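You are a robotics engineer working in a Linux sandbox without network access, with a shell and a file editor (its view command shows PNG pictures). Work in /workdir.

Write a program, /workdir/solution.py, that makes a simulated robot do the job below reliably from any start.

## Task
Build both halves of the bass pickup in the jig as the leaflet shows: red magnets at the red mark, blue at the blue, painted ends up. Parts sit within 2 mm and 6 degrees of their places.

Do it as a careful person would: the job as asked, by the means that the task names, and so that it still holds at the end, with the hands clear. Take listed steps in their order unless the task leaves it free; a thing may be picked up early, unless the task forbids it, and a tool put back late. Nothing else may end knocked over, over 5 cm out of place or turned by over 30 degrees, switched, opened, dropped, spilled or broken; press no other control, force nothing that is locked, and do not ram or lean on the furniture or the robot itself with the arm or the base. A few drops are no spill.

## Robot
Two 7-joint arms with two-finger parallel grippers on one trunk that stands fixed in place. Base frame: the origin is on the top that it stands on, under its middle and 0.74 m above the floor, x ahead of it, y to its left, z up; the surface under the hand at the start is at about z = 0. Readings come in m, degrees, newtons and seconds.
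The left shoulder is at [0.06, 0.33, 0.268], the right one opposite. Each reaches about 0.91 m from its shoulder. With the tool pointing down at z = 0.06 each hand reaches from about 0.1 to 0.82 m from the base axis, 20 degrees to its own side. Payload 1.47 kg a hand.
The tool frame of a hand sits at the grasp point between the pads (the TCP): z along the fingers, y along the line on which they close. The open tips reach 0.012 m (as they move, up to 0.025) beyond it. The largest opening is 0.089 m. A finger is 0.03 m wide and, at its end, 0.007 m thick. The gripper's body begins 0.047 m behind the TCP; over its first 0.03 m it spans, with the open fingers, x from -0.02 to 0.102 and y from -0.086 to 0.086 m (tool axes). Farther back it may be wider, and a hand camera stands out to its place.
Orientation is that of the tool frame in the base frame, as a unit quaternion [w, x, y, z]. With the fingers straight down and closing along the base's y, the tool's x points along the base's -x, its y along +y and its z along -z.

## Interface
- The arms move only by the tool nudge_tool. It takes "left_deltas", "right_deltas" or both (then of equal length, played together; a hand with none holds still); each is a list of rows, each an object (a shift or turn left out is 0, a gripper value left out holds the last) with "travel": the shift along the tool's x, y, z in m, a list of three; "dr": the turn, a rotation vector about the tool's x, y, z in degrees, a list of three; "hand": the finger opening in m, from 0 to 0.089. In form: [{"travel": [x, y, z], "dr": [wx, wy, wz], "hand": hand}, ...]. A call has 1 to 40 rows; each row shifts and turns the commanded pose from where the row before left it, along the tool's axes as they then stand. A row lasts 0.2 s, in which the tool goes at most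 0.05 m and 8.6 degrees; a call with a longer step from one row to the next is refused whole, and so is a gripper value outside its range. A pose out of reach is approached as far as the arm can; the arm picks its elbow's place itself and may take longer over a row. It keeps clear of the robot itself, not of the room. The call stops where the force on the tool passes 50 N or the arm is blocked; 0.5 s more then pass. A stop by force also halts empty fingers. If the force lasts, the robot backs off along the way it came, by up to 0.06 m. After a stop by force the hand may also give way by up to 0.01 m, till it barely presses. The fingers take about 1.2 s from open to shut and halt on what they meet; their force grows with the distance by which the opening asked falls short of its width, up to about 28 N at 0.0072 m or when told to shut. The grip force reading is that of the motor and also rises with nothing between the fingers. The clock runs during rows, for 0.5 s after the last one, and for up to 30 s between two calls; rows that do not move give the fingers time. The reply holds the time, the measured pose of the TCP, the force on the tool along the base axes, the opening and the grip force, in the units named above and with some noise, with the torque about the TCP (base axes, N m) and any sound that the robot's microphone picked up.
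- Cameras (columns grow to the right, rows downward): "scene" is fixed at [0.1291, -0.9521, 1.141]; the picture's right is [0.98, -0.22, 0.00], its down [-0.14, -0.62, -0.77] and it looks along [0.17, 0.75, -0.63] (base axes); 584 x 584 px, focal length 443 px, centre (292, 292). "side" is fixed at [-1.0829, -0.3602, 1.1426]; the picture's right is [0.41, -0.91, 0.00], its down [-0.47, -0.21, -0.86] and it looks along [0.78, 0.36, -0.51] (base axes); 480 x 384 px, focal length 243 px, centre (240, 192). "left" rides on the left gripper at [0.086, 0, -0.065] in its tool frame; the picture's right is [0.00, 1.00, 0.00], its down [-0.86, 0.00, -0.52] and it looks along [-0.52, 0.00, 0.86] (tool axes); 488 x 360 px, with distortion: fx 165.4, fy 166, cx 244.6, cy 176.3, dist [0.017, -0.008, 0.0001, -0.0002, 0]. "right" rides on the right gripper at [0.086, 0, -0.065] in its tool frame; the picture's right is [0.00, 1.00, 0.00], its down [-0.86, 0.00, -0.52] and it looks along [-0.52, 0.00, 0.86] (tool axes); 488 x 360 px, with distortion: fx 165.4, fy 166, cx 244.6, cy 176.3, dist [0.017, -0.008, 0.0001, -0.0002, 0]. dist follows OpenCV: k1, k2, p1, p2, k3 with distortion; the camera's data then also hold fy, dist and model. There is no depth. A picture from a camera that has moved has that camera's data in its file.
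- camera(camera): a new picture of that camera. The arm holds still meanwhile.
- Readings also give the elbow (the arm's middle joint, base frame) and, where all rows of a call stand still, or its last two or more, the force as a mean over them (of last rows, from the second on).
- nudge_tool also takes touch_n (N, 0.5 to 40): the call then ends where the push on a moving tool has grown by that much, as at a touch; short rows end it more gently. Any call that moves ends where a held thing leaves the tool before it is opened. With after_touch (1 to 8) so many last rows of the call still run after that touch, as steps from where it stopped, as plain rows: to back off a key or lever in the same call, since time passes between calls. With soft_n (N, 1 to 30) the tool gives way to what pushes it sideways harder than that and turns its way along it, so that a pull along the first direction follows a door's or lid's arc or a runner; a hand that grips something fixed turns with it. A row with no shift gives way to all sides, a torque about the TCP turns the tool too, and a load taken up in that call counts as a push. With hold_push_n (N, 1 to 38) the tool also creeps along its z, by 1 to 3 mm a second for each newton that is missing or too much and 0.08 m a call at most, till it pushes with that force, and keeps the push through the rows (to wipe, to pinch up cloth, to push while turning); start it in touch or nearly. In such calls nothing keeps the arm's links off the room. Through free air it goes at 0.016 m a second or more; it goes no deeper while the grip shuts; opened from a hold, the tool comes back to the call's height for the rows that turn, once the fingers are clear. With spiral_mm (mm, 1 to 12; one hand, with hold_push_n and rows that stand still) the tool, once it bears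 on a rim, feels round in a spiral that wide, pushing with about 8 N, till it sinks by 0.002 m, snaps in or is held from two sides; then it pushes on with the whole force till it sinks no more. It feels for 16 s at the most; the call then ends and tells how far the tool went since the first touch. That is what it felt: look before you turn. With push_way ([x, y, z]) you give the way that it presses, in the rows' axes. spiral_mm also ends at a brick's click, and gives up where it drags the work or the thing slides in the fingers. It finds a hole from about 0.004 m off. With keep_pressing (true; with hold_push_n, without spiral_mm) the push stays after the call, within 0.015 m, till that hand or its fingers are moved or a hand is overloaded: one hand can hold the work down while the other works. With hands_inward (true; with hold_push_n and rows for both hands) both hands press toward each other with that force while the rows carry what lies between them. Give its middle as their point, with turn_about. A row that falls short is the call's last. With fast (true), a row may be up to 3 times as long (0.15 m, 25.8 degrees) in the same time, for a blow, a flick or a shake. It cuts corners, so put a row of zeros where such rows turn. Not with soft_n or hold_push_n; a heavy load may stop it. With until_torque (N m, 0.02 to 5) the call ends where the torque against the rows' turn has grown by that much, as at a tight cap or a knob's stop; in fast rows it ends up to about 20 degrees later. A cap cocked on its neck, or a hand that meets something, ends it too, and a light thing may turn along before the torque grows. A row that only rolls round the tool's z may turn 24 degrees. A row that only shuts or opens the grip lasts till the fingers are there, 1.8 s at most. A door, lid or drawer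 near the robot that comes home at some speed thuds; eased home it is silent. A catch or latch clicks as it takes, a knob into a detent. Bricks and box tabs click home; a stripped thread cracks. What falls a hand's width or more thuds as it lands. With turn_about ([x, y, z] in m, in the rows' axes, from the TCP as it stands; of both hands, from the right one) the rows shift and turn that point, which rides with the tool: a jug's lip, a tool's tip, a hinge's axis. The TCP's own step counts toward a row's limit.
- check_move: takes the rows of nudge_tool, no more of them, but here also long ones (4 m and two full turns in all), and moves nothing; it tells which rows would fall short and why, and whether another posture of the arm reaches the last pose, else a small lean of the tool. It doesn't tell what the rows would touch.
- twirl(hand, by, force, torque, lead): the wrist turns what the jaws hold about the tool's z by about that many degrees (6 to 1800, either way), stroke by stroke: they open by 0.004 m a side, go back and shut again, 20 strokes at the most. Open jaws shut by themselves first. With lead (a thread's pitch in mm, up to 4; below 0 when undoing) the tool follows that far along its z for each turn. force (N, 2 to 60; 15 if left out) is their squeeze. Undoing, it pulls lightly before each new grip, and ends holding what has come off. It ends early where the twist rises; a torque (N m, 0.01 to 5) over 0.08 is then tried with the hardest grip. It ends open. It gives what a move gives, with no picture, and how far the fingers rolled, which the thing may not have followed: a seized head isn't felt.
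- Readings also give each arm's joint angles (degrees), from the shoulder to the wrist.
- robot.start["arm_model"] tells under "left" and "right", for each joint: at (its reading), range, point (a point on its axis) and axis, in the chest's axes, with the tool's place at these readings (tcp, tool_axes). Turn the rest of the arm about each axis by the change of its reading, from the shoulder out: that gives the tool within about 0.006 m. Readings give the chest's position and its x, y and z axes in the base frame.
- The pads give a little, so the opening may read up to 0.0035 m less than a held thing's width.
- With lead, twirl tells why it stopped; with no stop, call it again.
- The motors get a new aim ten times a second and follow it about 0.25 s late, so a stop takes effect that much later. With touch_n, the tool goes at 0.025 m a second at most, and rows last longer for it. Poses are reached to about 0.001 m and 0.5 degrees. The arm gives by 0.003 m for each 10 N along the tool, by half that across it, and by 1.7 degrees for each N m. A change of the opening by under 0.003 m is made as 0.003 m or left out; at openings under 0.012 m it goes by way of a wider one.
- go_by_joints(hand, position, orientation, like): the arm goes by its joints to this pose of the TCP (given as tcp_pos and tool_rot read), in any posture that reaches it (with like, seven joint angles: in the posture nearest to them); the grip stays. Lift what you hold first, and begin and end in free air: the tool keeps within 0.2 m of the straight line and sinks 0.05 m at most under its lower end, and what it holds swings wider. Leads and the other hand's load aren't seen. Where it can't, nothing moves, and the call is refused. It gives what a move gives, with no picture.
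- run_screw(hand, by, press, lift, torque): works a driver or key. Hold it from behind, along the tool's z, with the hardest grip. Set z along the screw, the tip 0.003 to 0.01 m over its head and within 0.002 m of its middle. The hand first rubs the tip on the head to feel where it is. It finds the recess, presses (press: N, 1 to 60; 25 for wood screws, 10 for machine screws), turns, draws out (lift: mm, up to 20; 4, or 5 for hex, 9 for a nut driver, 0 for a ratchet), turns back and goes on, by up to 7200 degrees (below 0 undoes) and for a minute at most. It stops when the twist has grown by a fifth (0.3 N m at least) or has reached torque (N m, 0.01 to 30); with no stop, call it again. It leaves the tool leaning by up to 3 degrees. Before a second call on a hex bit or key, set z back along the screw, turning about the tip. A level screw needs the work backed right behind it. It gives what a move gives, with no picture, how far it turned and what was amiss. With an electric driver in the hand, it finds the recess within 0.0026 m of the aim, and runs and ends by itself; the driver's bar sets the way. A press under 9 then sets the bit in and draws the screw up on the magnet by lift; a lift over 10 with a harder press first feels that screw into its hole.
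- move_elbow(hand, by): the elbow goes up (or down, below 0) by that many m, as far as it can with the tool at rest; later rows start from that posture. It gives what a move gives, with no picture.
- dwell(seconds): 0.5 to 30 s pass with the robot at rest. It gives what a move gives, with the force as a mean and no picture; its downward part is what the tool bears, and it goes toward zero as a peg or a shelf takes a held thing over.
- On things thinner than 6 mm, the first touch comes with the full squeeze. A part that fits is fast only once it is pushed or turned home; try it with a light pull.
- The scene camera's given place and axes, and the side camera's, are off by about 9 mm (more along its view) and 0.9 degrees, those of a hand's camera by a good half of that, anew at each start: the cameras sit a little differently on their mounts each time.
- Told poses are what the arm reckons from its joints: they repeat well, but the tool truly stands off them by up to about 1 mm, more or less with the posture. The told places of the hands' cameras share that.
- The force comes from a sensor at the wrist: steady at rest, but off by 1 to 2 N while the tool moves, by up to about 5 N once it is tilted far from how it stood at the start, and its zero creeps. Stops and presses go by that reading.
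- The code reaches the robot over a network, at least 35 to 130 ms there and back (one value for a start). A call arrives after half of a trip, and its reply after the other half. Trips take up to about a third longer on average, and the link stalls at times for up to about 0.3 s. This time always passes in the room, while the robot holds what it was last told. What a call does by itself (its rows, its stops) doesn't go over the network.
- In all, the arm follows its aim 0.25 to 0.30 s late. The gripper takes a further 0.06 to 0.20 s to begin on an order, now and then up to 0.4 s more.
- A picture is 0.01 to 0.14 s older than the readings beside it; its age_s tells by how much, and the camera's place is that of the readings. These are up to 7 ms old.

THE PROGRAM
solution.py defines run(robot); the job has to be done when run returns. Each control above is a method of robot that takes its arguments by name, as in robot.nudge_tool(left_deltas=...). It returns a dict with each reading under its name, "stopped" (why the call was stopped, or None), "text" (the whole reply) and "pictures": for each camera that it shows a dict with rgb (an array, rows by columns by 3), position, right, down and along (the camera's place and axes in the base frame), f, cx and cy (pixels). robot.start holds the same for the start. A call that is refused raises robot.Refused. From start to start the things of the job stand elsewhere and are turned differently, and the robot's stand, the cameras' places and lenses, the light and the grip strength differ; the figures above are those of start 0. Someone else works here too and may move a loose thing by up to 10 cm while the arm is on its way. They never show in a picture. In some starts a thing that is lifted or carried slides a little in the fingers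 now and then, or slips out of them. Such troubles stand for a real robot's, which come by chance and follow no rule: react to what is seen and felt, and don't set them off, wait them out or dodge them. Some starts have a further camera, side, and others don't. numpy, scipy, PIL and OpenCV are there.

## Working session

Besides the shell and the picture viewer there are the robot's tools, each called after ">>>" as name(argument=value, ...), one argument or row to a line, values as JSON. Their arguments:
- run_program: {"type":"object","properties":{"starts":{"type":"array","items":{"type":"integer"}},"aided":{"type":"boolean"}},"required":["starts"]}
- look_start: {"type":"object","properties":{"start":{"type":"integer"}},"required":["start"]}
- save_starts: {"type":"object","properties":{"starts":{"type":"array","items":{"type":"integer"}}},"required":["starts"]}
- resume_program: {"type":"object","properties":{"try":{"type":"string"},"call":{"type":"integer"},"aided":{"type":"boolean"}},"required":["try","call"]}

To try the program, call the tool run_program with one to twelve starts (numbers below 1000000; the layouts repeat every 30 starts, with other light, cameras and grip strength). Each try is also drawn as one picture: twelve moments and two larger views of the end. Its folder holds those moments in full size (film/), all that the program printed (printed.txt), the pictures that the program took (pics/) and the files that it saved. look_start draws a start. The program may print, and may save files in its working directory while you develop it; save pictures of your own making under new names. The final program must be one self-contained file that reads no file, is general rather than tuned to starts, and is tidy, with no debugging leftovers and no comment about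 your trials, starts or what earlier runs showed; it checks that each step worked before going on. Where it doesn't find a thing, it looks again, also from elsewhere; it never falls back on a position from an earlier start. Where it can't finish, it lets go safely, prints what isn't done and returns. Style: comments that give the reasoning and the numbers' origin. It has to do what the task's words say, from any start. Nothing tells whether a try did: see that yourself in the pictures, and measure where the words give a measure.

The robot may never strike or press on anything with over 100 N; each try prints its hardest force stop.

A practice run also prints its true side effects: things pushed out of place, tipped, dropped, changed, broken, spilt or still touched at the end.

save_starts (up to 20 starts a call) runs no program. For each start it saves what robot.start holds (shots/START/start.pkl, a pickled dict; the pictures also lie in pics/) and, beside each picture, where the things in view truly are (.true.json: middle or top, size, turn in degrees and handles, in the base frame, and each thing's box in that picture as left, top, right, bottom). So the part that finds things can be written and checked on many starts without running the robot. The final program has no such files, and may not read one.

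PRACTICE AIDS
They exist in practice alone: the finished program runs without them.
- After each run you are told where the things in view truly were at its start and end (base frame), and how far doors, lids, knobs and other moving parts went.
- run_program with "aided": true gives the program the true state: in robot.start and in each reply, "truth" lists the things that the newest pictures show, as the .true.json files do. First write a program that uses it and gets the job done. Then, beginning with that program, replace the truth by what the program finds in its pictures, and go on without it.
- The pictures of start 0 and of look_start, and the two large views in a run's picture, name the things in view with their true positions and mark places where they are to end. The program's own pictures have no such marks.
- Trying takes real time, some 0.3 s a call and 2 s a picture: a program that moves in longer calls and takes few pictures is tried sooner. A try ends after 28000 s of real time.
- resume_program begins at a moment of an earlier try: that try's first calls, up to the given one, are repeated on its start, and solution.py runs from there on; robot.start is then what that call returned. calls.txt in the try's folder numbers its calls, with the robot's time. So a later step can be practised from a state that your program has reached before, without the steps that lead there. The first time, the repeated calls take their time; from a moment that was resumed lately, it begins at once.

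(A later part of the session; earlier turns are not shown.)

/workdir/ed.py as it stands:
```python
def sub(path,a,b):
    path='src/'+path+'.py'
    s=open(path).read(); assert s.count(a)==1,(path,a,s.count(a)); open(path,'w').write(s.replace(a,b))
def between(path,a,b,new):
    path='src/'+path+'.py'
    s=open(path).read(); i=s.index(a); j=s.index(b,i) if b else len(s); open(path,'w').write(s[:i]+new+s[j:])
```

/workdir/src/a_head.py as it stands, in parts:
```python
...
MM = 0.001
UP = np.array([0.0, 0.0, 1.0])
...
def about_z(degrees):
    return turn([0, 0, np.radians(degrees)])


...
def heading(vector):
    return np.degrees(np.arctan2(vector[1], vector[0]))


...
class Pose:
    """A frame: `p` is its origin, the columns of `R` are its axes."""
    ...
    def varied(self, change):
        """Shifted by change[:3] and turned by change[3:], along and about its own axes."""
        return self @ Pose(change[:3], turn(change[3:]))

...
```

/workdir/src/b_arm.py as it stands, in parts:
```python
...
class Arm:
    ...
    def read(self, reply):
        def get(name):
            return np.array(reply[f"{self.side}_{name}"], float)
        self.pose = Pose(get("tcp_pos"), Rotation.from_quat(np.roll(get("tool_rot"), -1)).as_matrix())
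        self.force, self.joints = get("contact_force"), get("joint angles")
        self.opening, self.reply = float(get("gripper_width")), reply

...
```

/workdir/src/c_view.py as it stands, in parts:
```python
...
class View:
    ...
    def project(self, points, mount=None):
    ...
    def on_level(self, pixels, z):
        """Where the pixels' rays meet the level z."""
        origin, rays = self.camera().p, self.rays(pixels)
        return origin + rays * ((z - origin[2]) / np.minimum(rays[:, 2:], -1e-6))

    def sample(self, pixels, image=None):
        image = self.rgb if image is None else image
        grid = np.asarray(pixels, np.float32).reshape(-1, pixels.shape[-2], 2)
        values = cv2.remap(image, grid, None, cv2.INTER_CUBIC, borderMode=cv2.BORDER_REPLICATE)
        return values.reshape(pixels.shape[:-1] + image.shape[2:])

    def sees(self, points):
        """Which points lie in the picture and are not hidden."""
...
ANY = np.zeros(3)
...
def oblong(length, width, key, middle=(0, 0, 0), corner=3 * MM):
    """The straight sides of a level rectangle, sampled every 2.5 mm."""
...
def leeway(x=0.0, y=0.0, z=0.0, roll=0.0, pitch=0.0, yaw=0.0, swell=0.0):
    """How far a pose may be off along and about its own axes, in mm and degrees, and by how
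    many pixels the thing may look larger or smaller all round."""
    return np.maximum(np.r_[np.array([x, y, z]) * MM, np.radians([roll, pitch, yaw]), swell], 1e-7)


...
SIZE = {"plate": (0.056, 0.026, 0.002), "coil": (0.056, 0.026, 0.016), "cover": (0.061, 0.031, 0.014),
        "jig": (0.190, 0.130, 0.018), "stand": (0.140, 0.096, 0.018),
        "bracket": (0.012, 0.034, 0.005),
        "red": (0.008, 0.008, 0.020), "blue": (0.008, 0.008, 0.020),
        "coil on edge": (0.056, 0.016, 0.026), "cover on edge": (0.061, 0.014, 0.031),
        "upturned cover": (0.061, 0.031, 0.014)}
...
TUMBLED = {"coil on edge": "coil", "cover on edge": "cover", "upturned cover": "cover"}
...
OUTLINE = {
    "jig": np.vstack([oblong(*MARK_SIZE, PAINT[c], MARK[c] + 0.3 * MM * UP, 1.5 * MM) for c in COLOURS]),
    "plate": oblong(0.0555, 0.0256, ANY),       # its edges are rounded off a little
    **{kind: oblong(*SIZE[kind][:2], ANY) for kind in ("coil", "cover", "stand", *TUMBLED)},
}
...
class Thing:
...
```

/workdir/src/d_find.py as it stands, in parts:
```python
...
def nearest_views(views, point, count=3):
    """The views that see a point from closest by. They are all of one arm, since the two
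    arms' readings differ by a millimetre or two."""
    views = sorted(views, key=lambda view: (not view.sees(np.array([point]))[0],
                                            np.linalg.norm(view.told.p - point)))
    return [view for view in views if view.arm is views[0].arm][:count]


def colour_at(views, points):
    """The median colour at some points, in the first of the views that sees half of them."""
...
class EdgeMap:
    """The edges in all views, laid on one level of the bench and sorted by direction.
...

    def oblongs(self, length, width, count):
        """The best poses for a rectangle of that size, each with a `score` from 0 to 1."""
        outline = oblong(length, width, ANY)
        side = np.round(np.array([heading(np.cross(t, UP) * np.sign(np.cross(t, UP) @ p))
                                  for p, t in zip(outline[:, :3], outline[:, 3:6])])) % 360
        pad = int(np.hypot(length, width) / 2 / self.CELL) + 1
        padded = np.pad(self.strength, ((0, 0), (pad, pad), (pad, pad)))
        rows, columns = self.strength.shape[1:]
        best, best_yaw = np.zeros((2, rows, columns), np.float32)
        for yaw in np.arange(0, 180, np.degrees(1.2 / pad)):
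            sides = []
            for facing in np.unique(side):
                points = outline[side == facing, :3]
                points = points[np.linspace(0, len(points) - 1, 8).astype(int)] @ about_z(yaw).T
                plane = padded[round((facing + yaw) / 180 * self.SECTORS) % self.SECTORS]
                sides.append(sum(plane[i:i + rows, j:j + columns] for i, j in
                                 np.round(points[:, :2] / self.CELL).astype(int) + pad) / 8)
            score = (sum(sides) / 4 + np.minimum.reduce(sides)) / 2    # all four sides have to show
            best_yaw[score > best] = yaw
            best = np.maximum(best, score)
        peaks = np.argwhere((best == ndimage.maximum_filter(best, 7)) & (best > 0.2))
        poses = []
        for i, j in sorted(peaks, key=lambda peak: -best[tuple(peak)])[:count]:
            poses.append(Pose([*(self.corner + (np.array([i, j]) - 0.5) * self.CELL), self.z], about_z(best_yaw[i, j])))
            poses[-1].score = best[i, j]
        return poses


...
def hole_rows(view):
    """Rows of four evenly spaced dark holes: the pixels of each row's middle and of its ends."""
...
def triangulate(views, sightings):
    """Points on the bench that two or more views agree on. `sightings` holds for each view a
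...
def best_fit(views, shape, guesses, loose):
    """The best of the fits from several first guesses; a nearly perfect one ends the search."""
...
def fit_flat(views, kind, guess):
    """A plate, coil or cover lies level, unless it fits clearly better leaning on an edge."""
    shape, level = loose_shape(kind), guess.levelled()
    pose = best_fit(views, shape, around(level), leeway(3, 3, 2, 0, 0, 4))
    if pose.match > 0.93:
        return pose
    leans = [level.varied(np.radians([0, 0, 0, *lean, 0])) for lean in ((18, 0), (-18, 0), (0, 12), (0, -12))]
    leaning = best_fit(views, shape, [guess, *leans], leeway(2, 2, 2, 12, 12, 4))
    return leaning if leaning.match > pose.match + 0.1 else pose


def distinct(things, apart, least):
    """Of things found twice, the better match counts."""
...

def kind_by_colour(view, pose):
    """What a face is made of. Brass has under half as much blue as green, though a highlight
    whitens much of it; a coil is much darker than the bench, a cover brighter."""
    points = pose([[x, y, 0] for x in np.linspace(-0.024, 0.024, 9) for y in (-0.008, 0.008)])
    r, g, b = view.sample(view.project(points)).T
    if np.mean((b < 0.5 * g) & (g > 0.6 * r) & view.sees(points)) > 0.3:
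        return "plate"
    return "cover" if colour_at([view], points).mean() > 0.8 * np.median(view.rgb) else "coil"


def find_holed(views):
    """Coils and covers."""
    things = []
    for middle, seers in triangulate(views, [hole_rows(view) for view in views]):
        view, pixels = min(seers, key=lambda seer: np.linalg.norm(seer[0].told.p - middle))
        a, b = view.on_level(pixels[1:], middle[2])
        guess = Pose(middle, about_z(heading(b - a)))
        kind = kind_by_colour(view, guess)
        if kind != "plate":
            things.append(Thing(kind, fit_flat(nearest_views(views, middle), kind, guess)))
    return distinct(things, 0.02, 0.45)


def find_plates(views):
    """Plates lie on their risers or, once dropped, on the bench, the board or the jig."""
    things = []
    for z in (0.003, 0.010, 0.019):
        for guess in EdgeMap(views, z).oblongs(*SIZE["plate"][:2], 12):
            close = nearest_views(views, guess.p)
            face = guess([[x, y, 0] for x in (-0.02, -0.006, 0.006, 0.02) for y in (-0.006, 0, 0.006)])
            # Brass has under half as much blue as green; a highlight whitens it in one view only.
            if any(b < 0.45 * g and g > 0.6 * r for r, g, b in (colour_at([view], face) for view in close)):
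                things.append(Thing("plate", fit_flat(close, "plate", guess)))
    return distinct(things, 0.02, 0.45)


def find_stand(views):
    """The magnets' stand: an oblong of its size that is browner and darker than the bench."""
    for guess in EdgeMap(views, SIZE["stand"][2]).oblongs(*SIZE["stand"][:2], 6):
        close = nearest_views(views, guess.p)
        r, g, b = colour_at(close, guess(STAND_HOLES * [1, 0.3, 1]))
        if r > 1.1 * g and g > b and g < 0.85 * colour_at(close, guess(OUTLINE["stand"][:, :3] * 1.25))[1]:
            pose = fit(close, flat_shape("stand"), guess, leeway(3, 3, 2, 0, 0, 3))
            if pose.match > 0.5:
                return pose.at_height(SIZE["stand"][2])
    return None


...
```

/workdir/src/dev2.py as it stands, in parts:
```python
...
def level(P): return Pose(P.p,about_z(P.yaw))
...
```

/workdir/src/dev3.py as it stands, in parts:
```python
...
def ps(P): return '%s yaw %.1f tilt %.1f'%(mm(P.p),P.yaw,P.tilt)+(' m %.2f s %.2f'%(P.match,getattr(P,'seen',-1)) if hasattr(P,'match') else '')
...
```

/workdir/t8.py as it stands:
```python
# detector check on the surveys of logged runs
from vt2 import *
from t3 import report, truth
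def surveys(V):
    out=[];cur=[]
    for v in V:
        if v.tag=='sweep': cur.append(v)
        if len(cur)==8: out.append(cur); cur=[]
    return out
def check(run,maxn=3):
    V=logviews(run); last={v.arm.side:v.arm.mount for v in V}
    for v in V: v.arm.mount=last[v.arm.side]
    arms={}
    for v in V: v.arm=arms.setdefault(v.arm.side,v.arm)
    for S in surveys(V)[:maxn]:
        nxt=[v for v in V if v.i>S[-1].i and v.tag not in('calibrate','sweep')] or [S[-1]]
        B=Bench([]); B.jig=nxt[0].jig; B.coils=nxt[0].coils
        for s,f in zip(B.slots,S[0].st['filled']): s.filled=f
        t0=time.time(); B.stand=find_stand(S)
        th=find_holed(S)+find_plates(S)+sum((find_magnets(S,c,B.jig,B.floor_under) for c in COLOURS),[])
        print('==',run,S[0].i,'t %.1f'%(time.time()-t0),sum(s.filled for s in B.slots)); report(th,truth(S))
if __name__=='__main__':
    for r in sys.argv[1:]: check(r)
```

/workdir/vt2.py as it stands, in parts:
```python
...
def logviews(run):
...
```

View /workdir/v/flip.png

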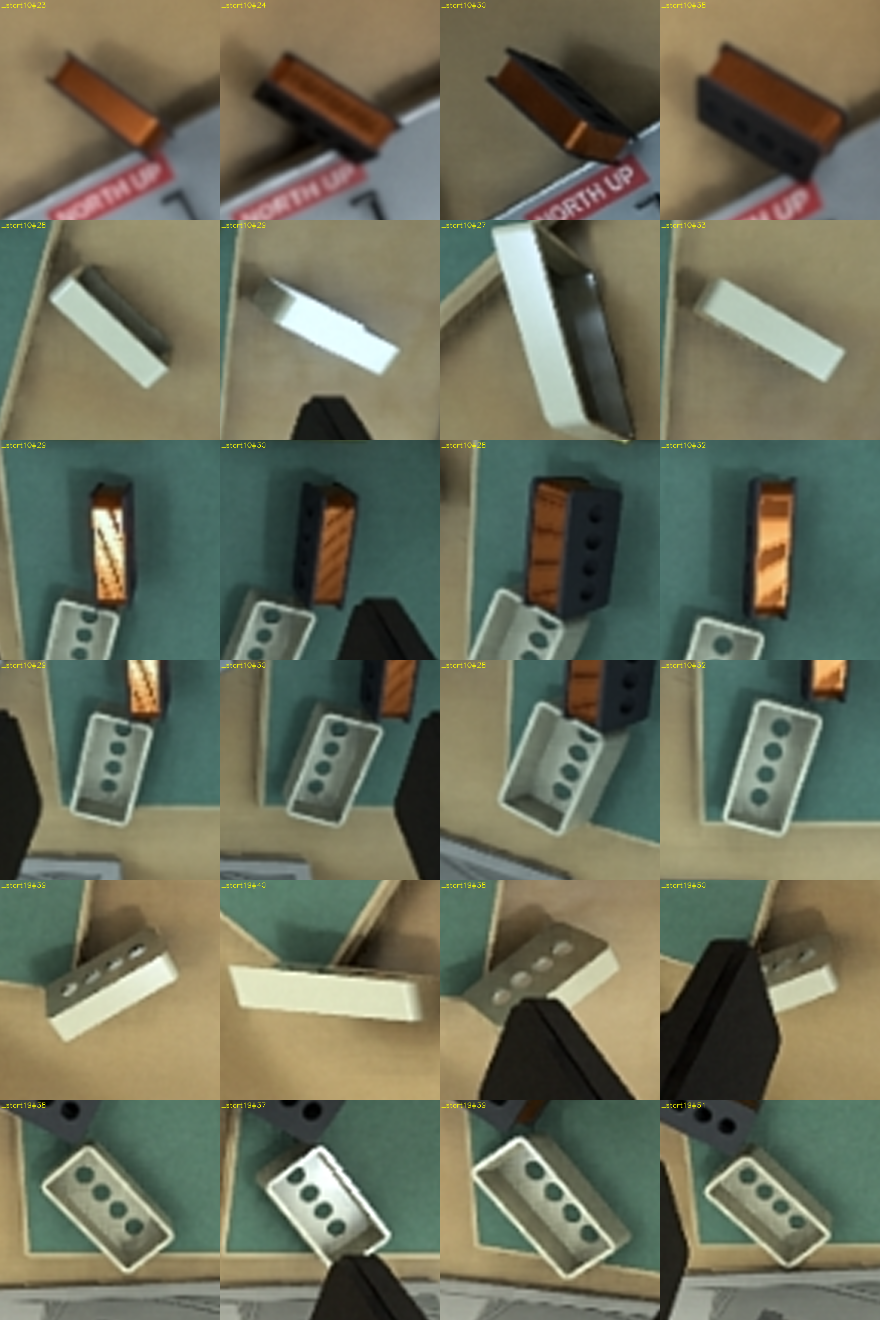

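View /workdir/v/s12.png

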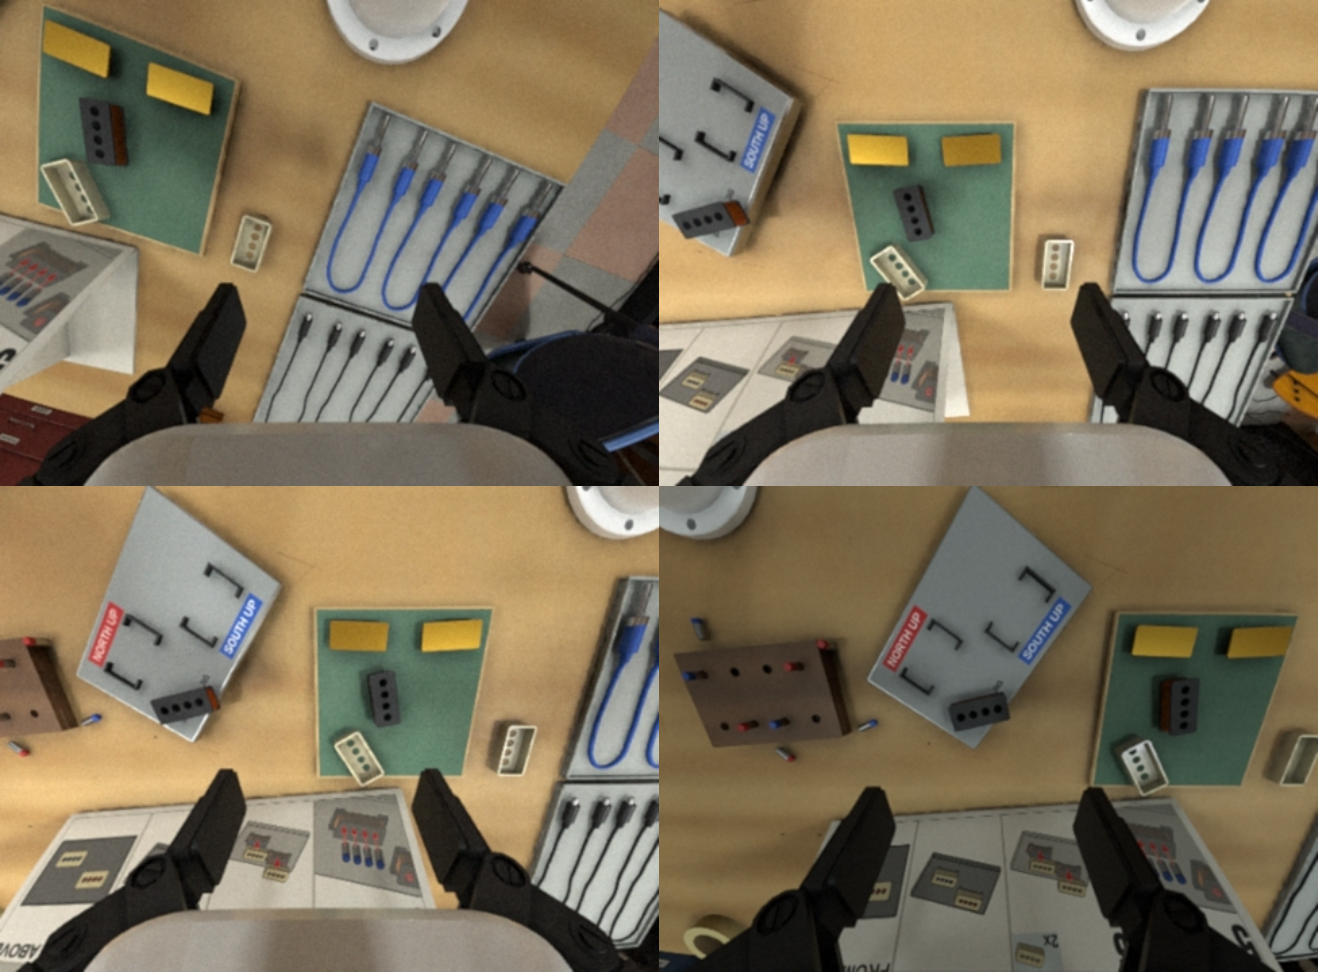

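```bash
cd /workdir && cat > t22.py <<'E'
from vt2 import *
from t8 import surveys
def S_(run):
    V=logviews(run); arms={}; last={v.arm.side:v.arm.mount for v in V}
    for v in V: v.arm.mount=last[v.arm.side]; v.arm=arms.setdefault(v.arm.side,v.arm)
    return surveys(V)
if __name__=='__main__':
  ims=[]
  for run,pts in (('031_start10',[('coil',(0.249,-0.089,0.036),56),('cover',(0.314,0.313,0.031),-116),('coil',(0.323,0.153,0.034),0)]),('031_start19',[('cover',(0.401,0.29,0.036),128)])):
    for S in S_(run)[-2:]:
      for kind,p,yaw in pts:
        close=nearest_views(S,np.array(p)); out=[]
        dims=[(L,W,d) for L in(50,52,54,56) for W in(12,13,14,16) for d in (2,)] if kind=='coil' else [(L,W,0) for L in(55,57,59,61) for W in(13,14)]
        for L,W,d in dims:
            o=oblong(L*MM,W*MM,ANY,-UP*d*MM,2*MM)
            gs=[Pose(p,about_z(yaw)).varied(np.radians([0,0,0,0,a,0])) for a in(0,10,-10)]
            P=best_fit(close,lambda e:o,gs,leeway(2,2,2,8,8,4)); out.append((round(P.match,2),L,W,round(P.p[2]*1000,1),round(P.tilt)))
        print(run,kind,sorted(out)[::-1][:6])
E
python3 t22.py
```

```text
031_start10 coil [(np.float64(0.79), 56, 14, np.float64(37.7), 21), (np.float64(0.77), 52, 14, np.float64(37.1), 14), (np.float64(0.77), 50, 14, np.float64(37.1), 15), (np.float64(0.75), 56, 13, np.float64(38.7), 22), (np.float64(0.75), 54, 12, np.float64(38.5), 11), (np.float64(0.74), 50, 12, np.float64(37.4), 10)]
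031_start10 cover [(np.float64(0.97), 59, 13, np.float64(28.7), 11), (np.float64(0.94), 59, 14, np.float64(29.0), 4), (np.float64(0.91), 61, 14, np.float64(29.4), 4), (np.float64(0.91), 61, 13, np.float64(28.6), 12), (np.float64(0.86), 57, 14, np.float64(29.7), 3), (np.float64(0.86), 55, 14, np.float64(29.9), 4)]
031_start10 coil [(np.float64(0.91), 50, 14, np.float64(34.5), 7), (np.float64(0.91), 50, 13, np.float64(34.6), 7), (np.float64(0.9), 54, 13, np.float64(34.7), 7), (np.float64(0.9), 52, 14, np.float64(34.6), 7), (np.float64(0.89), 52, 13, np.float64(34.8), 6), (np.float64(0.87), 56, 13, np.float64(34.8), 7)]
031_start10 coil [(np.float64(0.91), 52, 14, np.float64(35.3), 15), (np.float64(0.88), 54, 14, np.float64(35.7), 15), (np.float64(0.88), 52, 12, np.float64(36.5), 19), (np.float64(0.88), 50, 12, np.float64(36.7), 19), (np.float64(0.87), 54, 12, np.float64(36.1), 18), (np.float64(0.86), 56, 13, np.float64(35.3), 12)]
031_start10 cover [(np.float64(0.97), 59, 14, np.float64(31.1), 1), (np.float64(0.97), 57, 14, np.float64(31.2), 2), (np.float64(0.95), 55, 14, np.float64(31.1), 1), (np.float64(0.93), 61, 14, np.float64(31.2), 2), (np.float64(0.83), 61, 13, np.float64(31.8), 3), (np.float64(0.82), 59, 13, np.float64(31.6), 6)]
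031_start10 coil [(np.float64(0.88), 54, 13, np.float64(35.4), 12), (np.float64(0.88), 52, 13, np.float64(35.9), 17), (np.float64(0.87), 52, 12, np.float64(34.5), 6), (np.float64(0.86), 50, 13, np.float64(35.5), 14), (np.float64(0.85), 50, 12, np.float64(36.1), 16), (np.float64(0.84), 54, 12, np.float64(34.3), 6)]
031_start19 cover [(np.float64(0.95), 59, 14, np.float64(36.3), 11), (np.float64(0.95), 55, 14, np.float64(36.4), 11), (np.float64(0.94), 59, 13, np.float64(36.3), 10), (np.float64(0.94), 57, 14, np.float64(36.2), 11), (np.float64(0.93), 61, 14, np.float64(36.5), 11), (np.float64(0.93), 57, 13, np.float64(36.2), 10)]
031_start19 cover [(np.float64(1.0), 57, 14, np.float64(36.9), 11), (np.float64(1.0), 57, 13, np.float64(36.9), 11), (np.float64(0.98), 61, 14, np.float64(36.8), 11), (np.float64(0.98), 61, 13, np.float64(36.9), 10), (np.float64(0.98), 59, 13, np.float64(37.0), 10), (np.float64(0.96), 59, 14, np.float64(36.9), 11)]
```

```bash
cd /workdir && cat > e3.py <<'E'
from ed import *
sub('c_view','''    **{kind: oblong(*SIZE[kind][:2], ANY) for kind in ("coil", "cover", "stand", *TUMBLED)},''',
'''    "cover on edge": oblong(0.059, 0.014, ANY),
    "coil on edge": oblong(0.052, 0.0135, ANY, -1.5 * MM * UP),     # the copper between its flanges
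    **{kind: oblong(*SIZE[kind][:2], ANY) for kind in ("coil", "cover", "stand", "upturned cover")},''')
sub('d_find','''    def oblongs(self, length, width, count):
        """The best poses for a rectangle of that size, each with a `score` from 0 to 1."""
        outline = oblong(length, width, ANY)
''','''    def oblongs(self, outline, count):
        """The poses at which a rectangle's outline lies best."""
''')
sub('d_find','pad = int(np.hypot(length, width) / 2 / self.CELL) + 1','pad = int(np.linalg.norm(outline[:, :2], axis=1).max() / self.CELL) + 2')
sub('d_find','.oblongs(*SIZE["plate"][:2], 12)','.oblongs(OUTLINE["plate"], 12)')
sub('d_find','.oblongs(*SIZE["stand"][:2], 6)','.oblongs(OUTLINE["stand"], 6)')
sub('d_find','''    leans = [level.varied(np.radians([0, 0, 0, *lean, 0])) for lean in ((18, 0), (-18, 0), (0, 12), (0, -12))]
    leaning = best_fit(views, shape, [guess, *leans], leeway(2, 2, 2, 12, 12, 4))''',
'''    wide = SIZE[kind][1] > SIZE[kind][2]        # on its edge, a part would sooner tip over than lean sideways
    leans = [level.varied(np.radians([0, 0, 0, *lean, 0])) for lean in [(18, 0), (-18, 0)] * wide + [(0, 12), (0, -12)]]
    leaning = best_fit(views, shape, [guess, *leans], leeway(2, 2, 2, 12 * wide, 12, 4))''')
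E
python3 e3.py; cat > t23.py <<'E'
from t22 import *
for run in('031_start10','031_start19','031_start12','030_start16'):
  SS=S_(run); 
  for S in (SS[-2:] if run<'031' or 1 else SS):
    print('==',run,S[0].i,{tuple(np.round(t['centre'],3).tolist()):(t['name'][-5:],t['tilt']) for v in S for t in v.truth or [] if t['tilt']>45 and ('wound' in t['name'] or 'pickup cover' in t['name'])})
    for kind in TUMBLED:
        t0=time.time(); C=[]
        for floor in(0,.009,.018,.027):
            C+=EdgeMap(S,floor+SIZE[kind][2]).oblongs(OUTLINE[kind],6)
        C.sort(key=lambda g:-g.score); t1=time.time()
        for g in C[:7]:
            close=nearest_views(S,g.p); P=fit_flat(close,kind,g)
            face=P([[x,0,0] for x in(-.02,-.012,0,.012,.02)])
            if P.match>.6: print('  ',kind,'sc %.2f'%g.score,round(g.p[2]*1000),ps(P),[colour_at([v],face).astype(int).tolist() for v in close[:2]])
        print('   t %.1f %.1f'%(t1-t0,time.time()-t1))
E
python3 t23.py
```

```text
Traceback (most recent call last):
  File "/workdir/t23.py", line 5, in <module>
    print('==',run,S[0].i,{tuple(np.round(t['centre'],3).tolist()):(t['name'][-5:],t['tilt']) for v in S for t in v.truth or [] if t['tilt']>45 and ('wound' in t['name'] or 'pickup cover' in t['name'])})
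                                                                                                                                   ~^^^^^^^^
KeyError: 'tilt'
```

```bash
cd /workdir && sed -i "s/if t\['tilt'\]>45/if t.get('tilt',0)>45/" t23.py && python3 t23.py
```

```text
== 031_start10 23 {(0.249, -0.089, 0.023): (' coil', 100), (0.314, 0.313, 0.016): ('cover', 90), (0.323, 0.153, 0.021): (' coil', 90), (0.385, 0.131, 0.015): ('cover', 180)}
   coil on edge sc 0.75 35 [322.2, 152.3, 34.5] yaw -180.0 tilt 0.0 m 0.88 s 1.00 [[221, 176, 110], [119, 69, 32]]
   coil on edge sc 0.71 35 [312.5, 312.7, 34.0] yaw 63.5 tilt 0.0 m 0.77 s 1.00 [[186, 206, 190], [231, 254, 254]]
   coil on edge sc 0.67 35 [366.8, 127.6, 38.3] yaw 164.4 tilt 0.0 m 0.67 s 1.00 [[105, 117, 104], [107, 120, 105]]
   coil on edge sc 0.67 26 [376.2, 134.3, 32.1] yaw 164.6 tilt 0.0 m 0.75 s 1.00 [[63, 81, 71], [81, 90, 78]]
   coil on edge sc 0.67 26 [376.5, 123.1, 24.5] yaw 164.5 tilt 0.0 m 0.81 s 1.00 [[88, 109, 100], [115, 128, 114]]
   coil on edge sc 0.67 26 [374.5, 598.5, 27.1] yaw 166.0 tilt 0.0 m 0.74 s 0.38 [[130, 154, 167], [0, 0, 0]]
   coil on edge sc 0.65 35 [374.6, 132.5, 35.8] yaw 164.9 tilt 0.0 m 0.77 s 1.00 [[111, 123, 112], [88, 97, 85]]
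   t 4.7 1.3
   cover on edge sc 0.89 31 [314.8, 313.1, 29.0] yaw 64.1 tilt 0.0 m 0.94 s 1.00 [[187, 207, 190], [231, 254, 255]]
   cover on edge sc 0.74 31 [319.7, 152.4, 32.6] yaw 0.2 tilt 0.0 m 0.85 s 1.00 [[216, 170, 108], [116, 67, 30]]
   cover on edge sc 0.65 31 [380.3, 135.4, 27.5] yaw 154.5 tilt 0.0 m 0.63 s 1.00 [[77, 90, 80], [81, 89, 80]]
   cover on edge sc 0.64 40 [314.7, 313.3, 29.4] yaw 64.0 tilt 0.0 m 0.91 s 1.00 [[187, 207, 190], [230, 253, 255]]
   cover on edge sc 0.64 58 [349.7, 601.7, 58.6] yaw 33.8 tilt 0.0 m 0.68 s 0.40 [[95, 111, 116], [0, 0, 0]]
   cover on edge sc 0.62 40 [364.2, 586.4, 42.5] yaw 169.4 tilt 0.0 m 0.69 s 0.41 [[130, 155, 172], [0, 0, 0]]
   t 4.5 1.0
   upturned cover sc 0.83 23 [384.7, 130.9, 20.9] yaw 164.4 tilt 0.0 m 0.96 s 1.00 [[74, 85, 76], [108, 118, 109]]
   upturned cover sc 0.76 14 [384.7, 130.8, 20.8] yaw 164.4 tilt 0.0 m 0.95 s 1.00 [[73, 85, 76], [108, 119, 110]]
   upturned cover sc 0.64 32 [383.3, 130.6, 23.4] yaw 164.2 tilt 0.0 m 0.83 s 1.00 [[104, 117, 105], [96, 110, 99]]
   t 4.6 1.9
== 031_start10 31 {(0.249, -0.089, 0.023): (' coil', 100), (0.314, 0.313, 0.016): ('cover', 90), (0.323, 0.153, 0.021): (' coil', 90), (0.385, 0.131, 0.015): ('cover', 180)}
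   coil on edge sc 0.79 35 [322.3, 153.3, 33.6] yaw -0.5 tilt 0.0 m 0.93 s 1.00 [[179, 107, 53], [74, 38, 12]]
   coil on edge sc 0.73 35 [315.5, 316.0, 33.0] yaw 64.0 tilt 0.0 m 0.93 s 1.00 [[185, 205, 191], [125, 136, 122]]
   coil on edge sc 0.71 35 [377.9, 132.9, 35.5] yaw 164.8 tilt 0.0 m 0.69 s 1.00 [[141, 158, 144], [119, 133, 123]]
   coil on edge sc 0.71 26 [378.0, 127.9, 25.6] yaw 163.2 tilt 0.0 m 0.67 s 1.00 [[125, 144, 132], [114, 126, 117]]
   coil on edge sc 0.67 44 [373.6, 138.8, 45.4] yaw 164.6 tilt 0.0 m 0.80 s 1.00 [[113, 125, 111], [116, 130, 122]]
   coil on edge sc 0.66 44 [374.0, 129.9, 43.8] yaw 4.9 tilt 0.0 m 0.61 s 1.00 [[129, 143, 128], [68, 78, 74]]
   t 5.0 1.2
   cover on edge sc 0.87 31 [314.1, 313.1, 31.1] yaw 63.9 tilt 0.0 m 0.97 s 1.00 [[183, 203, 188], [126, 136, 123]]
   cover on edge sc 0.74 31 [325.5, 153.3, 32.1] yaw 179.4 tilt 0.0 m 0.86 s 1.00 [[151, 83, 33], [76, 38, 12]]
   cover on edge sc 0.71 31 [380.4, 126.2, 26.8] yaw 157.8 tilt 0.0 m 0.69 s 1.00 [[116, 136, 124], [87, 97, 84]]
   cover on edge sc 0.65 58 [289.2, 562.8, 57.1] yaw 19.6 tilt 18.8 m 0.94 s 0.33 [[99, 120, 146], [0, 0, 0]]
   cover on edge sc 0.65 40 [375.6, 123.0, 41.8] yaw 163.9 tilt 0.0 m 0.64 s 1.00 [[145, 162, 147], [64, 89, 77]]
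   cover on edge sc 0.65 40 [250.9, 537.5, 39.8] yaw 4.8 tilt 0.0 m 0.67 s 0.33 [[66, 86, 102], [0, 0, 0]]
   cover on edge sc 0.64 31 [249.0, 544.5, 30.8] yaw 5.2 tilt 0.0 m 0.67 s 0.33 [[66, 86, 96], [0, 0, 0]]
   t 4.9 1.2
   upturned cover sc 0.88 23 [384.3, 131.3, 21.7] yaw 164.5 tilt 0.0 m 0.99 s 1.00 [[66, 92, 82], [138, 156, 150]]
   upturned cover sc 0.80 14 [384.3, 131.2, 21.6] yaw 164.4 tilt 0.0 m 0.98 s 1.00 [[66, 92, 82], [137, 154, 149]]
   upturned cover sc 0.67 32 [382.6, 130.9, 26.5] yaw 164.5 tilt 0.0 m 0.73 s 1.00 [[71, 96, 86], [132, 148, 141]]
   t 4.8 2.0
== 031_start19 37 {(0.401, 0.29, 0.021): ('cover', 83), (0.387, 0.14, 0.015): ('cover', 180)}
   coil on edge sc 0.77 26 [378.3, 143.0, 23.3] yaw 41.0 tilt 0.0 m 0.82 s 1.00 [[167, 174, 148], [226, 237, 231]]
   coil on edge sc 0.76 26 [226.1, -90.1, 26.0] yaw 92.7 tilt 0.0 m 0.96 s 0.67 [[170, 69, 71], [152, 114, 110]]
   coil on edge sc 0.74 26 [390.8, 129.8, 23.7] yaw 41.4 tilt 0.0 m 0.78 s 0.97 [[112, 112, 86], [196, 204, 187]]
   coil on edge sc 0.70 26 [320.9, -0.0, 26.8] yaw 92.8 tilt 0.0 m 0.99 s 0.82 [[129, 162, 203], [129, 153, 197]]
   coil on edge sc 0.69 35 [380.8, 138.6, 36.0] yaw 53.3 tilt 0.0 m 0.65 s 0.96 [[137, 140, 115], [85, 104, 92]]
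   coil on edge sc 0.67 44 [229.6, -89.6, 39.5] yaw 92.8 tilt 0.0 m 0.90 s 0.67 [[176, 80, 81], [192, 126, 124]]
   t 4.7 1.0
   cover on edge sc 0.75 31 [400.4, 291.8, 35.8] yaw 129.0 tilt 0.0 m 0.77 s 1.00 [[222, 226, 198], [222, 226, 191]]
   cover on edge sc 0.71 31 [380.1, 143.2, 26.1] yaw 41.0 tilt 0.0 m 0.75 s 0.97 [[80, 99, 80], [216, 229, 218]]
   cover on edge sc 0.66 40 [401.0, 290.8, 37.0] yaw 129.7 tilt 0.0 m 0.76 s 1.00 [[221, 225, 197], [223, 228, 192]]
   cover on edge sc 0.65 40 [382.9, 140.1, 36.7] yaw 49.0 tilt 0.0 m 0.64 s 0.94 [[136, 139, 113], [203, 213, 203]]
   cover on edge sc 0.63 40 [227.8, -86.6, 31.5] yaw 92.7 tilt 0.0 m 0.92 s 0.67 [[224, 174, 175], [157, 89, 88]]
   cover on edge sc 0.62 31 [226.5, -86.4, 26.9] yaw 92.8 tilt 0.0 m 0.94 s 0.67 [[239, 150, 153], [183, 125, 123]]
   t 4.4 1.2
   upturned cover sc 0.91 23 [386.4, 138.5, 22.4] yaw 41.1 tilt 0.0 m 1.00 s 0.97 [[116, 124, 103], [72, 85, 65]]
   upturned cover sc 0.80 14 [386.4, 138.4, 22.4] yaw 41.1 tilt 0.0 m 1.00 s 0.97 [[116, 124, 103], [70, 85, 65]]
   upturned cover sc 0.71 32 [386.4, 138.5, 22.5] yaw 41.2 tilt 0.0 m 1.00 s 0.97 [[114, 123, 102], [73, 84, 65]]
   t 4.8 1.6
== 031_start19 45 {(0.401, 0.29, 0.021): ('cover', 83), (0.387, 0.14, 0.015): ('cover', 180)}
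   coil on edge sc 0.76 26 [224.4, -90.0, 26.7] yaw 92.8 tilt 0.0 m 0.95 s 0.96 [[255, 189, 189], [186, 141, 138]]
   coil on edge sc 0.72 35 [224.1, -80.9, 34.1] yaw 92.2 tilt 0.0 m 0.93 s 0.85 [[250, 207, 207], [151, 109, 108]]
   coil on edge sc 0.71 44 [224.8, -96.0, 41.3] yaw 92.2 tilt 0.0 m 0.75 s 0.88 [[233, 171, 172], [201, 154, 150]]
   coil on edge sc 0.69 26 [320.5, 0.9, 23.2] yaw 92.6 tilt 0.0 m 0.95 s 0.67 [[147, 177, 228], [132, 166, 219]]
   coil on edge sc 0.68 53 [356.8, 606.3, 55.1] yaw 50.6 tilt 0.0 m 0.72 s 0.36 [[103, 110, 100], [0, 0, 0]]
   coil on edge sc 0.68 26 [319.8, -6.4, 24.4] yaw 92.9 tilt 0.0 m 0.93 s 0.67 [[72, 108, 166], [192, 220, 254]]
   coil on edge sc 0.68 26 [384.0, 133.0, 23.3] yaw 61.7 tilt 0.0 m 0.66 s 1.00 [[104, 104, 79], [139, 145, 119]]
   t 4.8 0.7
   cover on edge sc 0.69 31 [376.3, 146.1, 27.8] yaw 40.4 tilt 0.0 m 0.85 s 1.00 [[59, 80, 63], [155, 158, 131]]
   cover on edge sc 0.69 31 [370.0, 624.5, 32.4] yaw 39.6 tilt 0.0 m 0.70 s 0.34 [[102, 107, 101], [0, 0, 0]]
   cover on edge sc 0.68 40 [365.6, 619.2, 38.5] yaw 40.5 tilt 0.0 m 0.70 s 0.36 [[102, 107, 100], [0, 0, 0]]
   cover on edge sc 0.67 49 [359.3, 612.7, 46.9] yaw 39.0 tilt 0.0 m 0.68 s 0.40 [[104, 109, 103], [0, 0, 0]]
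   cover on edge sc 0.66 31 [400.4, 291.5, 36.5] yaw 127.6 tilt 10.5 m 0.88 s 0.82 [[219, 222, 188], [231, 236, 199]]
   cover on edge sc 0.66 31 [389.3, 132.8, 23.0] yaw 41.6 tilt 0.0 m 0.82 s 1.00 [[109, 110, 84], [158, 161, 135]]
   cover on edge sc 0.66 40 [242.0, 588.5, 36.6] yaw -0.4 tilt 0.0 m 0.88 s 0.67 [[101, 113, 165], [133, 135, 125]]
   t 4.1 1.3
   upturned cover sc 0.90 23 [386.4, 138.4, 22.9] yaw 41.1 tilt 0.0 m 0.99 s 1.00 [[155, 158, 132], [98, 104, 85]]
   upturned cover sc 0.75 14 [386.5, 138.4, 22.7] yaw 41.3 tilt 0.0 m 0.95 s 1.00 [[156, 158, 133], [95, 101, 82]]
   upturned cover sc 0.68 32 [386.3, 138.4, 23.0] yaw 41.2 tilt 0.0 m 0.99 s 1.00 [[155, 158, 132], [98, 104, 85]]
   t 4.3 1.5
== 031_start12 23 {}
   coil on edge sc 0.70 26 [326.0, 275.6, 29.2] yaw -0.1 tilt 0.0 m 0.77 s 0.98 [[146, 136, 109], [161, 156, 132]]
   coil on edge sc 0.68 26 [325.1, 282.7, 24.6] yaw 3.8 tilt 17.9 m 0.77 s 1.00 [[132, 115, 85], [163, 155, 131]]
   coil on edge sc 0.68 26 [331.0, 97.6, 22.3] yaw 32.4 tilt 0.0 m 0.90 s 1.00 [[177, 174, 142], [129, 132, 104]]
   coil on edge sc 0.67 35 [329.6, 98.2, 36.3] yaw 32.4 tilt 0.0 m 0.65 s 0.97 [[139, 142, 115], [165, 159, 130]]
   coil on edge sc 0.65 35 [321.4, 272.5, 36.2] yaw -0.9 tilt 0.0 m 0.83 s 0.91 [[136, 132, 104], [162, 158, 138]]
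   coil on edge sc 0.64 26 [197.7, -20.5, 20.0] yaw 145.2 tilt 0.0 m 0.97 s 0.67 [[92, 109, 142], [101, 116, 141]]
   coil on edge sc 0.62 44 [330.0, 84.3, 46.2] yaw 33.3 tilt 0.0 m 0.74 s 0.84 [[169, 159, 128], [179, 148, 97]]
   t 4.6 1.3
   cover on edge sc 0.67 31 [329.6, 98.0, 34.3] yaw 32.6 tilt 0.0 m 0.68 s 0.98 [[129, 128, 104], [172, 164, 134]]
   cover on edge sc 0.66 31 [337.2, 86.6, 32.3] yaw 32.0 tilt 0.0 m 0.71 s 0.90 [[172, 161, 130], [0, 0, 0]]
   cover on edge sc 0.64 31 [318.4, 272.3, 34.6] yaw -0.9 tilt 0.0 m 0.77 s 0.88 [[150, 142, 114], [167, 164, 144]]
   cover on edge sc 0.62 40 [327.0, 96.2, 41.9] yaw 21.4 tilt 0.0 m 0.61 s 0.93 [[106, 114, 90], [144, 136, 108]]
   cover on edge sc 0.61 40 [322.9, 273.2, 38.4] yaw 179.2 tilt 0.0 m 0.84 s 0.89 [[135, 129, 103], [149, 144, 120]]
   cover on edge sc 0.59 49 [322.5, 81.0, 49.3] yaw 32.6 tilt 0.0 m 0.66 s 0.80 [[165, 158, 128], [170, 160, 119]]
   t 4.6 1.4
   upturned cover sc 0.87 14 [332.1, 274.7, 14.1] yaw -0.6 tilt 0.0 m 0.97 s 0.99 [[121, 107, 76], [172, 163, 133]]
   upturned cover sc 0.86 23 [338.0, 95.8, 21.8] yaw 32.3 tilt 0.0 m 1.00 s 0.97 [[71, 88, 68], [177, 172, 139]]
   upturned cover sc 0.76 14 [338.0, 95.7, 21.5] yaw 32.6 tilt 0.0 m 0.96 s 0.97 [[73, 89, 69], [176, 172, 139]]
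   upturned cover sc 0.70 23 [331.0, 274.1, 16.3] yaw 179.6 tilt 0.0 m 0.80 s 0.98 [[131, 118, 89], [174, 167, 138]]
   upturned cover sc 0.69 14 [206.8, 92.3, 16.5] yaw 88.2 tilt 0.0 m 0.63 s 1.00 [[155, 118, 35], [216, 169, 55]]
   upturned cover sc 0.69 14 [211.6, 183.2, 18.0] yaw 93.1 tilt 0.0 m 0.60 s 1.00 [[154, 116, 35], [208, 167, 53]]
   upturned cover sc 0.68 32 [335.6, 94.8, 27.8] yaw 32.2 tilt 0.0 m 0.75 s 0.96 [[74, 88, 68], [163, 156, 126]]
   t 4.4 1.5
== 031_start12 31 {}
   coil on edge sc 0.74 26 [330.7, 272.3, 27.9] yaw -0.5 tilt 0.0 m 0.83 s 1.00 [[129, 118, 96], [59, 49, 33]]
   coil on edge sc 0.73 26 [333.0, 99.5, 23.7] yaw 32.0 tilt 0.0 m 0.78 s 1.00 [[171, 168, 139], [123, 119, 105]]
   coil on edge sc 0.68 35 [336.5, 97.1, 36.1] yaw 26.8 tilt 0.0 m 0.65 s 1.00 [[128, 129, 104], [105, 103, 81]]
   coil on edge sc 0.65 35 [330.3, 279.5, 36.3] yaw -0.8 tilt 0.0 m 0.80 s 1.00 [[114, 107, 82], [74, 65, 49]]
   coil on edge sc 0.63 44 [329.9, 95.7, 42.5] yaw 33.6 tilt 0.0 m 0.72 s 1.00 [[65, 80, 62], [141, 135, 113]]
   coil on edge sc 0.63 26 [210.0, -152.9, 18.7] yaw 144.9 tilt 0.0 m 0.96 s 0.55 [[167, 124, 121], [140, 94, 88]]
   t 4.3 1.1
   cover on edge sc 0.63 31 [328.6, 277.7, 31.3] yaw -0.5 tilt 0.0 m 0.71 s 1.00 [[146, 137, 112], [77, 70, 50]]
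   cover on edge sc 0.63 31 [327.5, 258.6, 26.4] yaw -0.9 tilt 0.0 m 0.73 s 1.00 [[172, 158, 128], [126, 100, 69]]
   cover on edge sc 0.62 40 [207.1, 533.3, 40.3] yaw 169.8 tilt 0.0 m 0.73 s 0.33 [[71, 90, 121], [0, 0, 0]]
   cover on edge sc 0.61 49 [370.6, 490.9, 49.5] yaw 118.2 tilt 0.0 m 0.66 s 0.67 [[157, 158, 154], [137, 140, 135]]
   t 4.1 1.2
   upturned cover sc 0.88 23 [338.0, 95.6, 22.2] yaw 32.0 tilt 0.0 m 1.00 s 1.00 [[145, 145, 119], [140, 141, 120]]
   upturned cover sc 0.86 14 [332.1, 274.6, 14.4] yaw -0.8 tilt 0.0 m 1.00 s 1.00 [[153, 140, 113], [104, 97, 80]]
   upturned cover sc 0.81 14 [338.0, 95.6, 22.1] yaw 32.0 tilt 0.0 m 1.00 s 1.00 [[145, 145, 119], [138, 140, 118]]
   upturned cover sc 0.69 32 [277.4, -85.5, 31.4] yaw 103.9 tilt 0.0 m 0.63 s 0.69 [[38, 41, 39], [44, 44, 42]]
   upturned cover sc 0.68 23 [332.1, 274.5, 14.6] yaw -0.5 tilt 0.0 m 0.96 s 1.00 [[153, 140, 113], [104, 97, 79]]
   upturned cover sc 0.68 32 [337.5, 96.2, 28.6] yaw 32.1 tilt 0.0 m 0.66 s 1.00 [[125, 127, 103], [150, 145, 123]]
   upturned cover sc 0.67 23 [207.6, 184.5, 22.9] yaw 91.4 tilt 0.0 m 0.61 s 1.00 [[122, 91, 29], [103, 77, 21]]
   t 4.1 1.1
== 030_start16 156 {(0.295, -0.039, 0.025): ('cover', 180)}
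   coil on edge sc 0.72 26 [209.7, -30.8, 25.6] yaw 90.4 tilt 0.0 m 0.66 s 0.88 [[68, 101, 183], [67, 109, 198]]
   coil on edge sc 0.70 26 [316.2, 56.6, 26.9] yaw 90.3 tilt 0.0 m 0.70 s 1.00 [[191, 93, 92], [168, 76, 77]]
   coil on edge sc 0.67 26 [287.2, -36.6, 29.1] yaw 91.4 tilt 0.0 m 0.63 s 0.96 [[198, 194, 160], [201, 197, 167]]
   coil on edge sc 0.66 26 [301.2, -36.1, 25.6] yaw 89.9 tilt 11.4 m 0.71 s 1.00 [[203, 200, 170], [201, 199, 172]]
   t 4.2 1.4
   cover on edge sc 0.71 40 [274.5, 48.1, 43.7] yaw 90.7 tilt 0.0 m 0.63 s 1.00 [[254, 254, 223], [244, 238, 204]]
   cover on edge sc 0.68 40 [293.3, 49.4, 37.7] yaw 90.2 tilt 0.0 m 0.73 s 1.00 [[255, 254, 228], [246, 240, 206]]
   cover on edge sc 0.66 31 [287.1, -38.0, 30.9] yaw 89.7 tilt 0.0 m 0.68 s 0.92 [[198, 193, 159], [199, 195, 165]]
   cover on edge sc 0.66 31 [199.1, 561.0, 30.0] yaw 6.8 tilt 0.0 m 0.71 s 0.33 [[74, 93, 147], [0, 0, 0]]
   cover on edge sc 0.66 31 [300.6, -37.8, 31.2] yaw 88.7 tilt 0.0 m 0.72 s 0.94 [[203, 198, 167], [137, 140, 129]]
   cover on edge sc 0.66 40 [205.0, 553.7, 39.4] yaw 6.4 tilt 0.0 m 0.69 s 0.33 [[78, 95, 153], [0, 0, 0]]
   t 4.5 1.1
   upturned cover sc 0.87 32 [296.6, -39.1, 31.3] yaw 89.8 tilt 0.0 m 0.84 s 0.95 [[151, 151, 131], [120, 123, 117]]
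   upturned cover sc 0.77 23 [295.6, -40.5, 24.1] yaw 88.8 tilt 0.0 m 0.67 s 0.97 [[132, 135, 121], [121, 125, 120]]
   t 4.1 2.3
== 030_start16 167 {(0.295, -0.039, 0.025): ('cover', 180)}
   coil on edge sc 0.69 26 [307.6, 53.1, 26.1] yaw 91.4 tilt 0.0 m 0.84 s 1.00 [[227, 148, 147], [153, 83, 81]]
   coil on edge sc 0.67 26 [299.6, -37.4, 29.9] yaw 90.8 tilt 0.0 m 0.72 s 0.73 [[192, 191, 167], [115, 115, 101]]
   coil on edge sc 0.67 26 [212.4, -29.4, 25.3] yaw 90.6 tilt 0.0 m 0.93 s 0.73 [[133, 160, 214], [140, 165, 210]]
   coil on edge sc 0.66 26 [286.6, -37.1, 29.9] yaw 89.7 tilt 0.0 m 0.80 s 0.72 [[206, 203, 174], [180, 174, 147]]
   coil on edge sc 0.66 26 [212.1, -34.2, 24.3] yaw 90.3 tilt 0.0 m 0.92 s 0.71 [[139, 164, 216], [113, 141, 194]]
   t 4.2 1.0
   cover on edge sc 0.66 31 [286.8, -37.5, 31.1] yaw 89.9 tilt 0.0 m 0.75 s 0.71 [[206, 203, 174], [179, 173, 147]]
   t 4.2 1.1
   upturned cover sc 0.87 32 [296.2, -38.9, 31.1] yaw 89.8 tilt 0.0 m 0.95 s 0.75 [[119, 122, 114], [72, 72, 60]]
   upturned cover sc 0.83 41 [284.2, 50.9, 37.9] yaw 90.0 tilt 0.0 m 0.67 s 1.00 [[212, 199, 171], [257, 243, 221]]
   upturned cover sc 0.79 32 [284.2, 50.7, 37.5] yaw 90.0 tilt 0.0 m 0.67 s 1.00 [[215, 203, 176], [257, 244, 222]]
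   upturned cover sc 0.77 23 [296.2, -39.1, 30.6] yaw 89.7 tilt 0.0 m 0.88 s 0.76 [[118, 121, 113], [70, 71, 60]]
   upturned cover sc 0.74 14 [296.3, -31.0, 18.5] yaw 88.7 tilt 0.0 m 0.63 s 0.89 [[116, 122, 118], [111, 115, 110]]
   t 4.3 2.0
```

```bash
cd /workdir && cat > e4.py <<'E'
from ed import *
sub('d_find','''            poses.append(Pose([*(self.corner + (np.array([i, j]) - 0.5) * self.CELL), self.z], about_z(best_yaw[i, j])))
            poses[-1].score = best[i, j]
        return poses
''','''            poses.append(Pose([*(self.corner + (np.array([i, j]) - 0.5) * self.CELL), self.z], about_z(best_yaw[i, j])))
        return poses
''')
between('d_find','def find_plates(views):','def find_stand(views):','''def brass(r, g, b):
    return (b < 0.5 * g) & (g > 0.66 * r)


def copper(r, g, b):
    return (b < 0.6 * g) & (g < 0.66 * r)


def cream(r, g, b):
    """Less yellow than the wood, and tinted neither like the jig nor like its labels."""
    return 0.72 * g < b < 1.03 * g and 0.85 * g < r < 1.15 * g


MATERIAL = {"plate": brass, "coil": copper, "cover": cream}


def find_faces(views, kind):
    """Parts that show no holes on top, by their outline and colour. They may lie on the bench,
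    on the board, on the jig (where the plates' risers end, too) or on another part."""
    things = []
    for floor in (0, 0.009, 0.017, 0.026):
        for guess in EdgeMap(views, floor + SIZE[kind][2]).oblongs(OUTLINE[kind], 20):
            thing, close = Thing(kind, guess), nearest_views(views, guess.p)
            face = guess(np.array([[x, y, 0] for x in (-0.35, -0.1, 0.1, 0.35) for y in (-0.3, 0.3)]) * SIZE[kind])
            # A highlight may whiten the face in one view, but not in all.
            if any(MATERIAL[thing.part](*colour_at([view], face)) for view in close):
                thing.pose = fit_flat(close, kind, guess)
                things.append(thing)
                if "on edge" in kind:       # the side of an upright part can pass for so plain a strip
                    thing.pose.match *= 0.8 * (thing.pose.seen > 0.6)
    return distinct(things, 0.02, 0.5)


def find_parts(views, part, count):
    """All parts of one sort, however they lie. The slow search is left out if `count` are plain to see."""
    things = find_faces(views, part) if part == "plate" else find_holed(views, part)
    if sum(thing.pose.match > 0.88 for thing in things) < count:
        things += [thing for kind in TUMBLED if TUMBLED[kind] == part for thing in find_faces(views, kind)]
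    return distinct(things, 0.02, 0.45)


''')
between('d_find','def kind_by_colour(view, pose):','def brass(','''def kind_by_colour(view, pose):
    """What a top face is made of. A highlight may whiten much of a plate's brass; a coil is
    much darker than the bench, a cover brighter."""
    points = pose([[x, y, 0] for x in np.linspace(-0.024, 0.024, 9) for y in (-0.008, 0.008)])
    if np.mean(brass(*view.sample(view.project(points)).T) & view.sees(points)) > 0.3:
        return "plate"
    return "cover" if colour_at([view], points).mean() > 0.8 * np.median(view.rgb) else "coil"


def find_holed(views, kind):
    """Upright coils or covers."""
    things = []
    for middle, seers in triangulate(views, [hole_rows(view) for view in views]):
        view, pixels = min(seers, key=lambda seer: np.linalg.norm(seer[0].told.p - middle))
        a, b = view.on_level(pixels[1:], middle[2])
        guess = Pose(middle, about_z(heading(b - a)))
        if kind_by_colour(view, guess) == kind:
            things.append(Thing(kind, fit_flat(nearest_views(views, middle), kind, guess)))
    return things


''')
# colour tests first
s=open('src/d_find.py').read()
i=s.index('def brass('); j=s.index('def find_faces(')
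blk=s[i:j]; s=s[:i]+s[j:]; k=s.index('def kind_by_colour('); s=s[:k]+blk+s[k:]
open('src/d_find.py','w').write(s)
E
python3 e4.py; sed -n '/def take_stock/,/def is_seated/p' src/f_job.py
```

```text
    def take_stock(self):
        """Find the jig, the stand and every part that is not in its place yet."""
        bench, views = self.bench, self.sweep()
        self.find_jig(views)
        for arm in (self.busy, self.other(self.busy)):
            if not arm.calibrated:
                self.calibrate(arm)
        self.audit()
        wanted = [slot.kind for slot in bench.missing()]
        found = find_holed(views) + (find_plates(views) if "plate" in wanted else [])
        bench.stand = find_stand(views) or bench.stand
        coils = [Box("coil", thing.pose) for thing in found + bench.seated() if thing.kind == "coil"]
        for colour in set(wanted) & set(COLOURS):       # a glint on a coil's copper can pass for red paint
            found += [thing for thing in find_magnets(views, colour, bench.jig, bench.floor_under)
                      if clearance(thing.pose([CAP]), coils) > 1.5 * MM]
        found = [thing for thing in found if not any(
            other.kind == thing.kind and np.linalg.norm(other.pose.p - thing.pose.p) < 0.006
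            for other in bench.seated())]
        # A cover that sits askew on its coil shows no dark holes; it is looked for there.
        for slot in bench.slots:
            if slot.kind == "cover" and slot.tried and not slot.filled:
                found.append(Thing("cover", bench.jig @ bench.place_of(slot)))
                found[-1].pose.match = 0.45
        for thing in found:
            thing.pose.match -= 0.35 * sum(np.linalg.norm(thing.pose.p - ghost) < 0.008 for ghost in bench.ghosts)
        # There are no spare parts, so of each kind only the likeliest count.
        bench.loose = [thing for kind in dict.fromkeys(wanted) for thing in distinct(
            [thing for thing in found if thing.kind == kind], 0.005, 0)[:wanted.count(kind)]]

    def is_seated(self, view, jig, slot):
```

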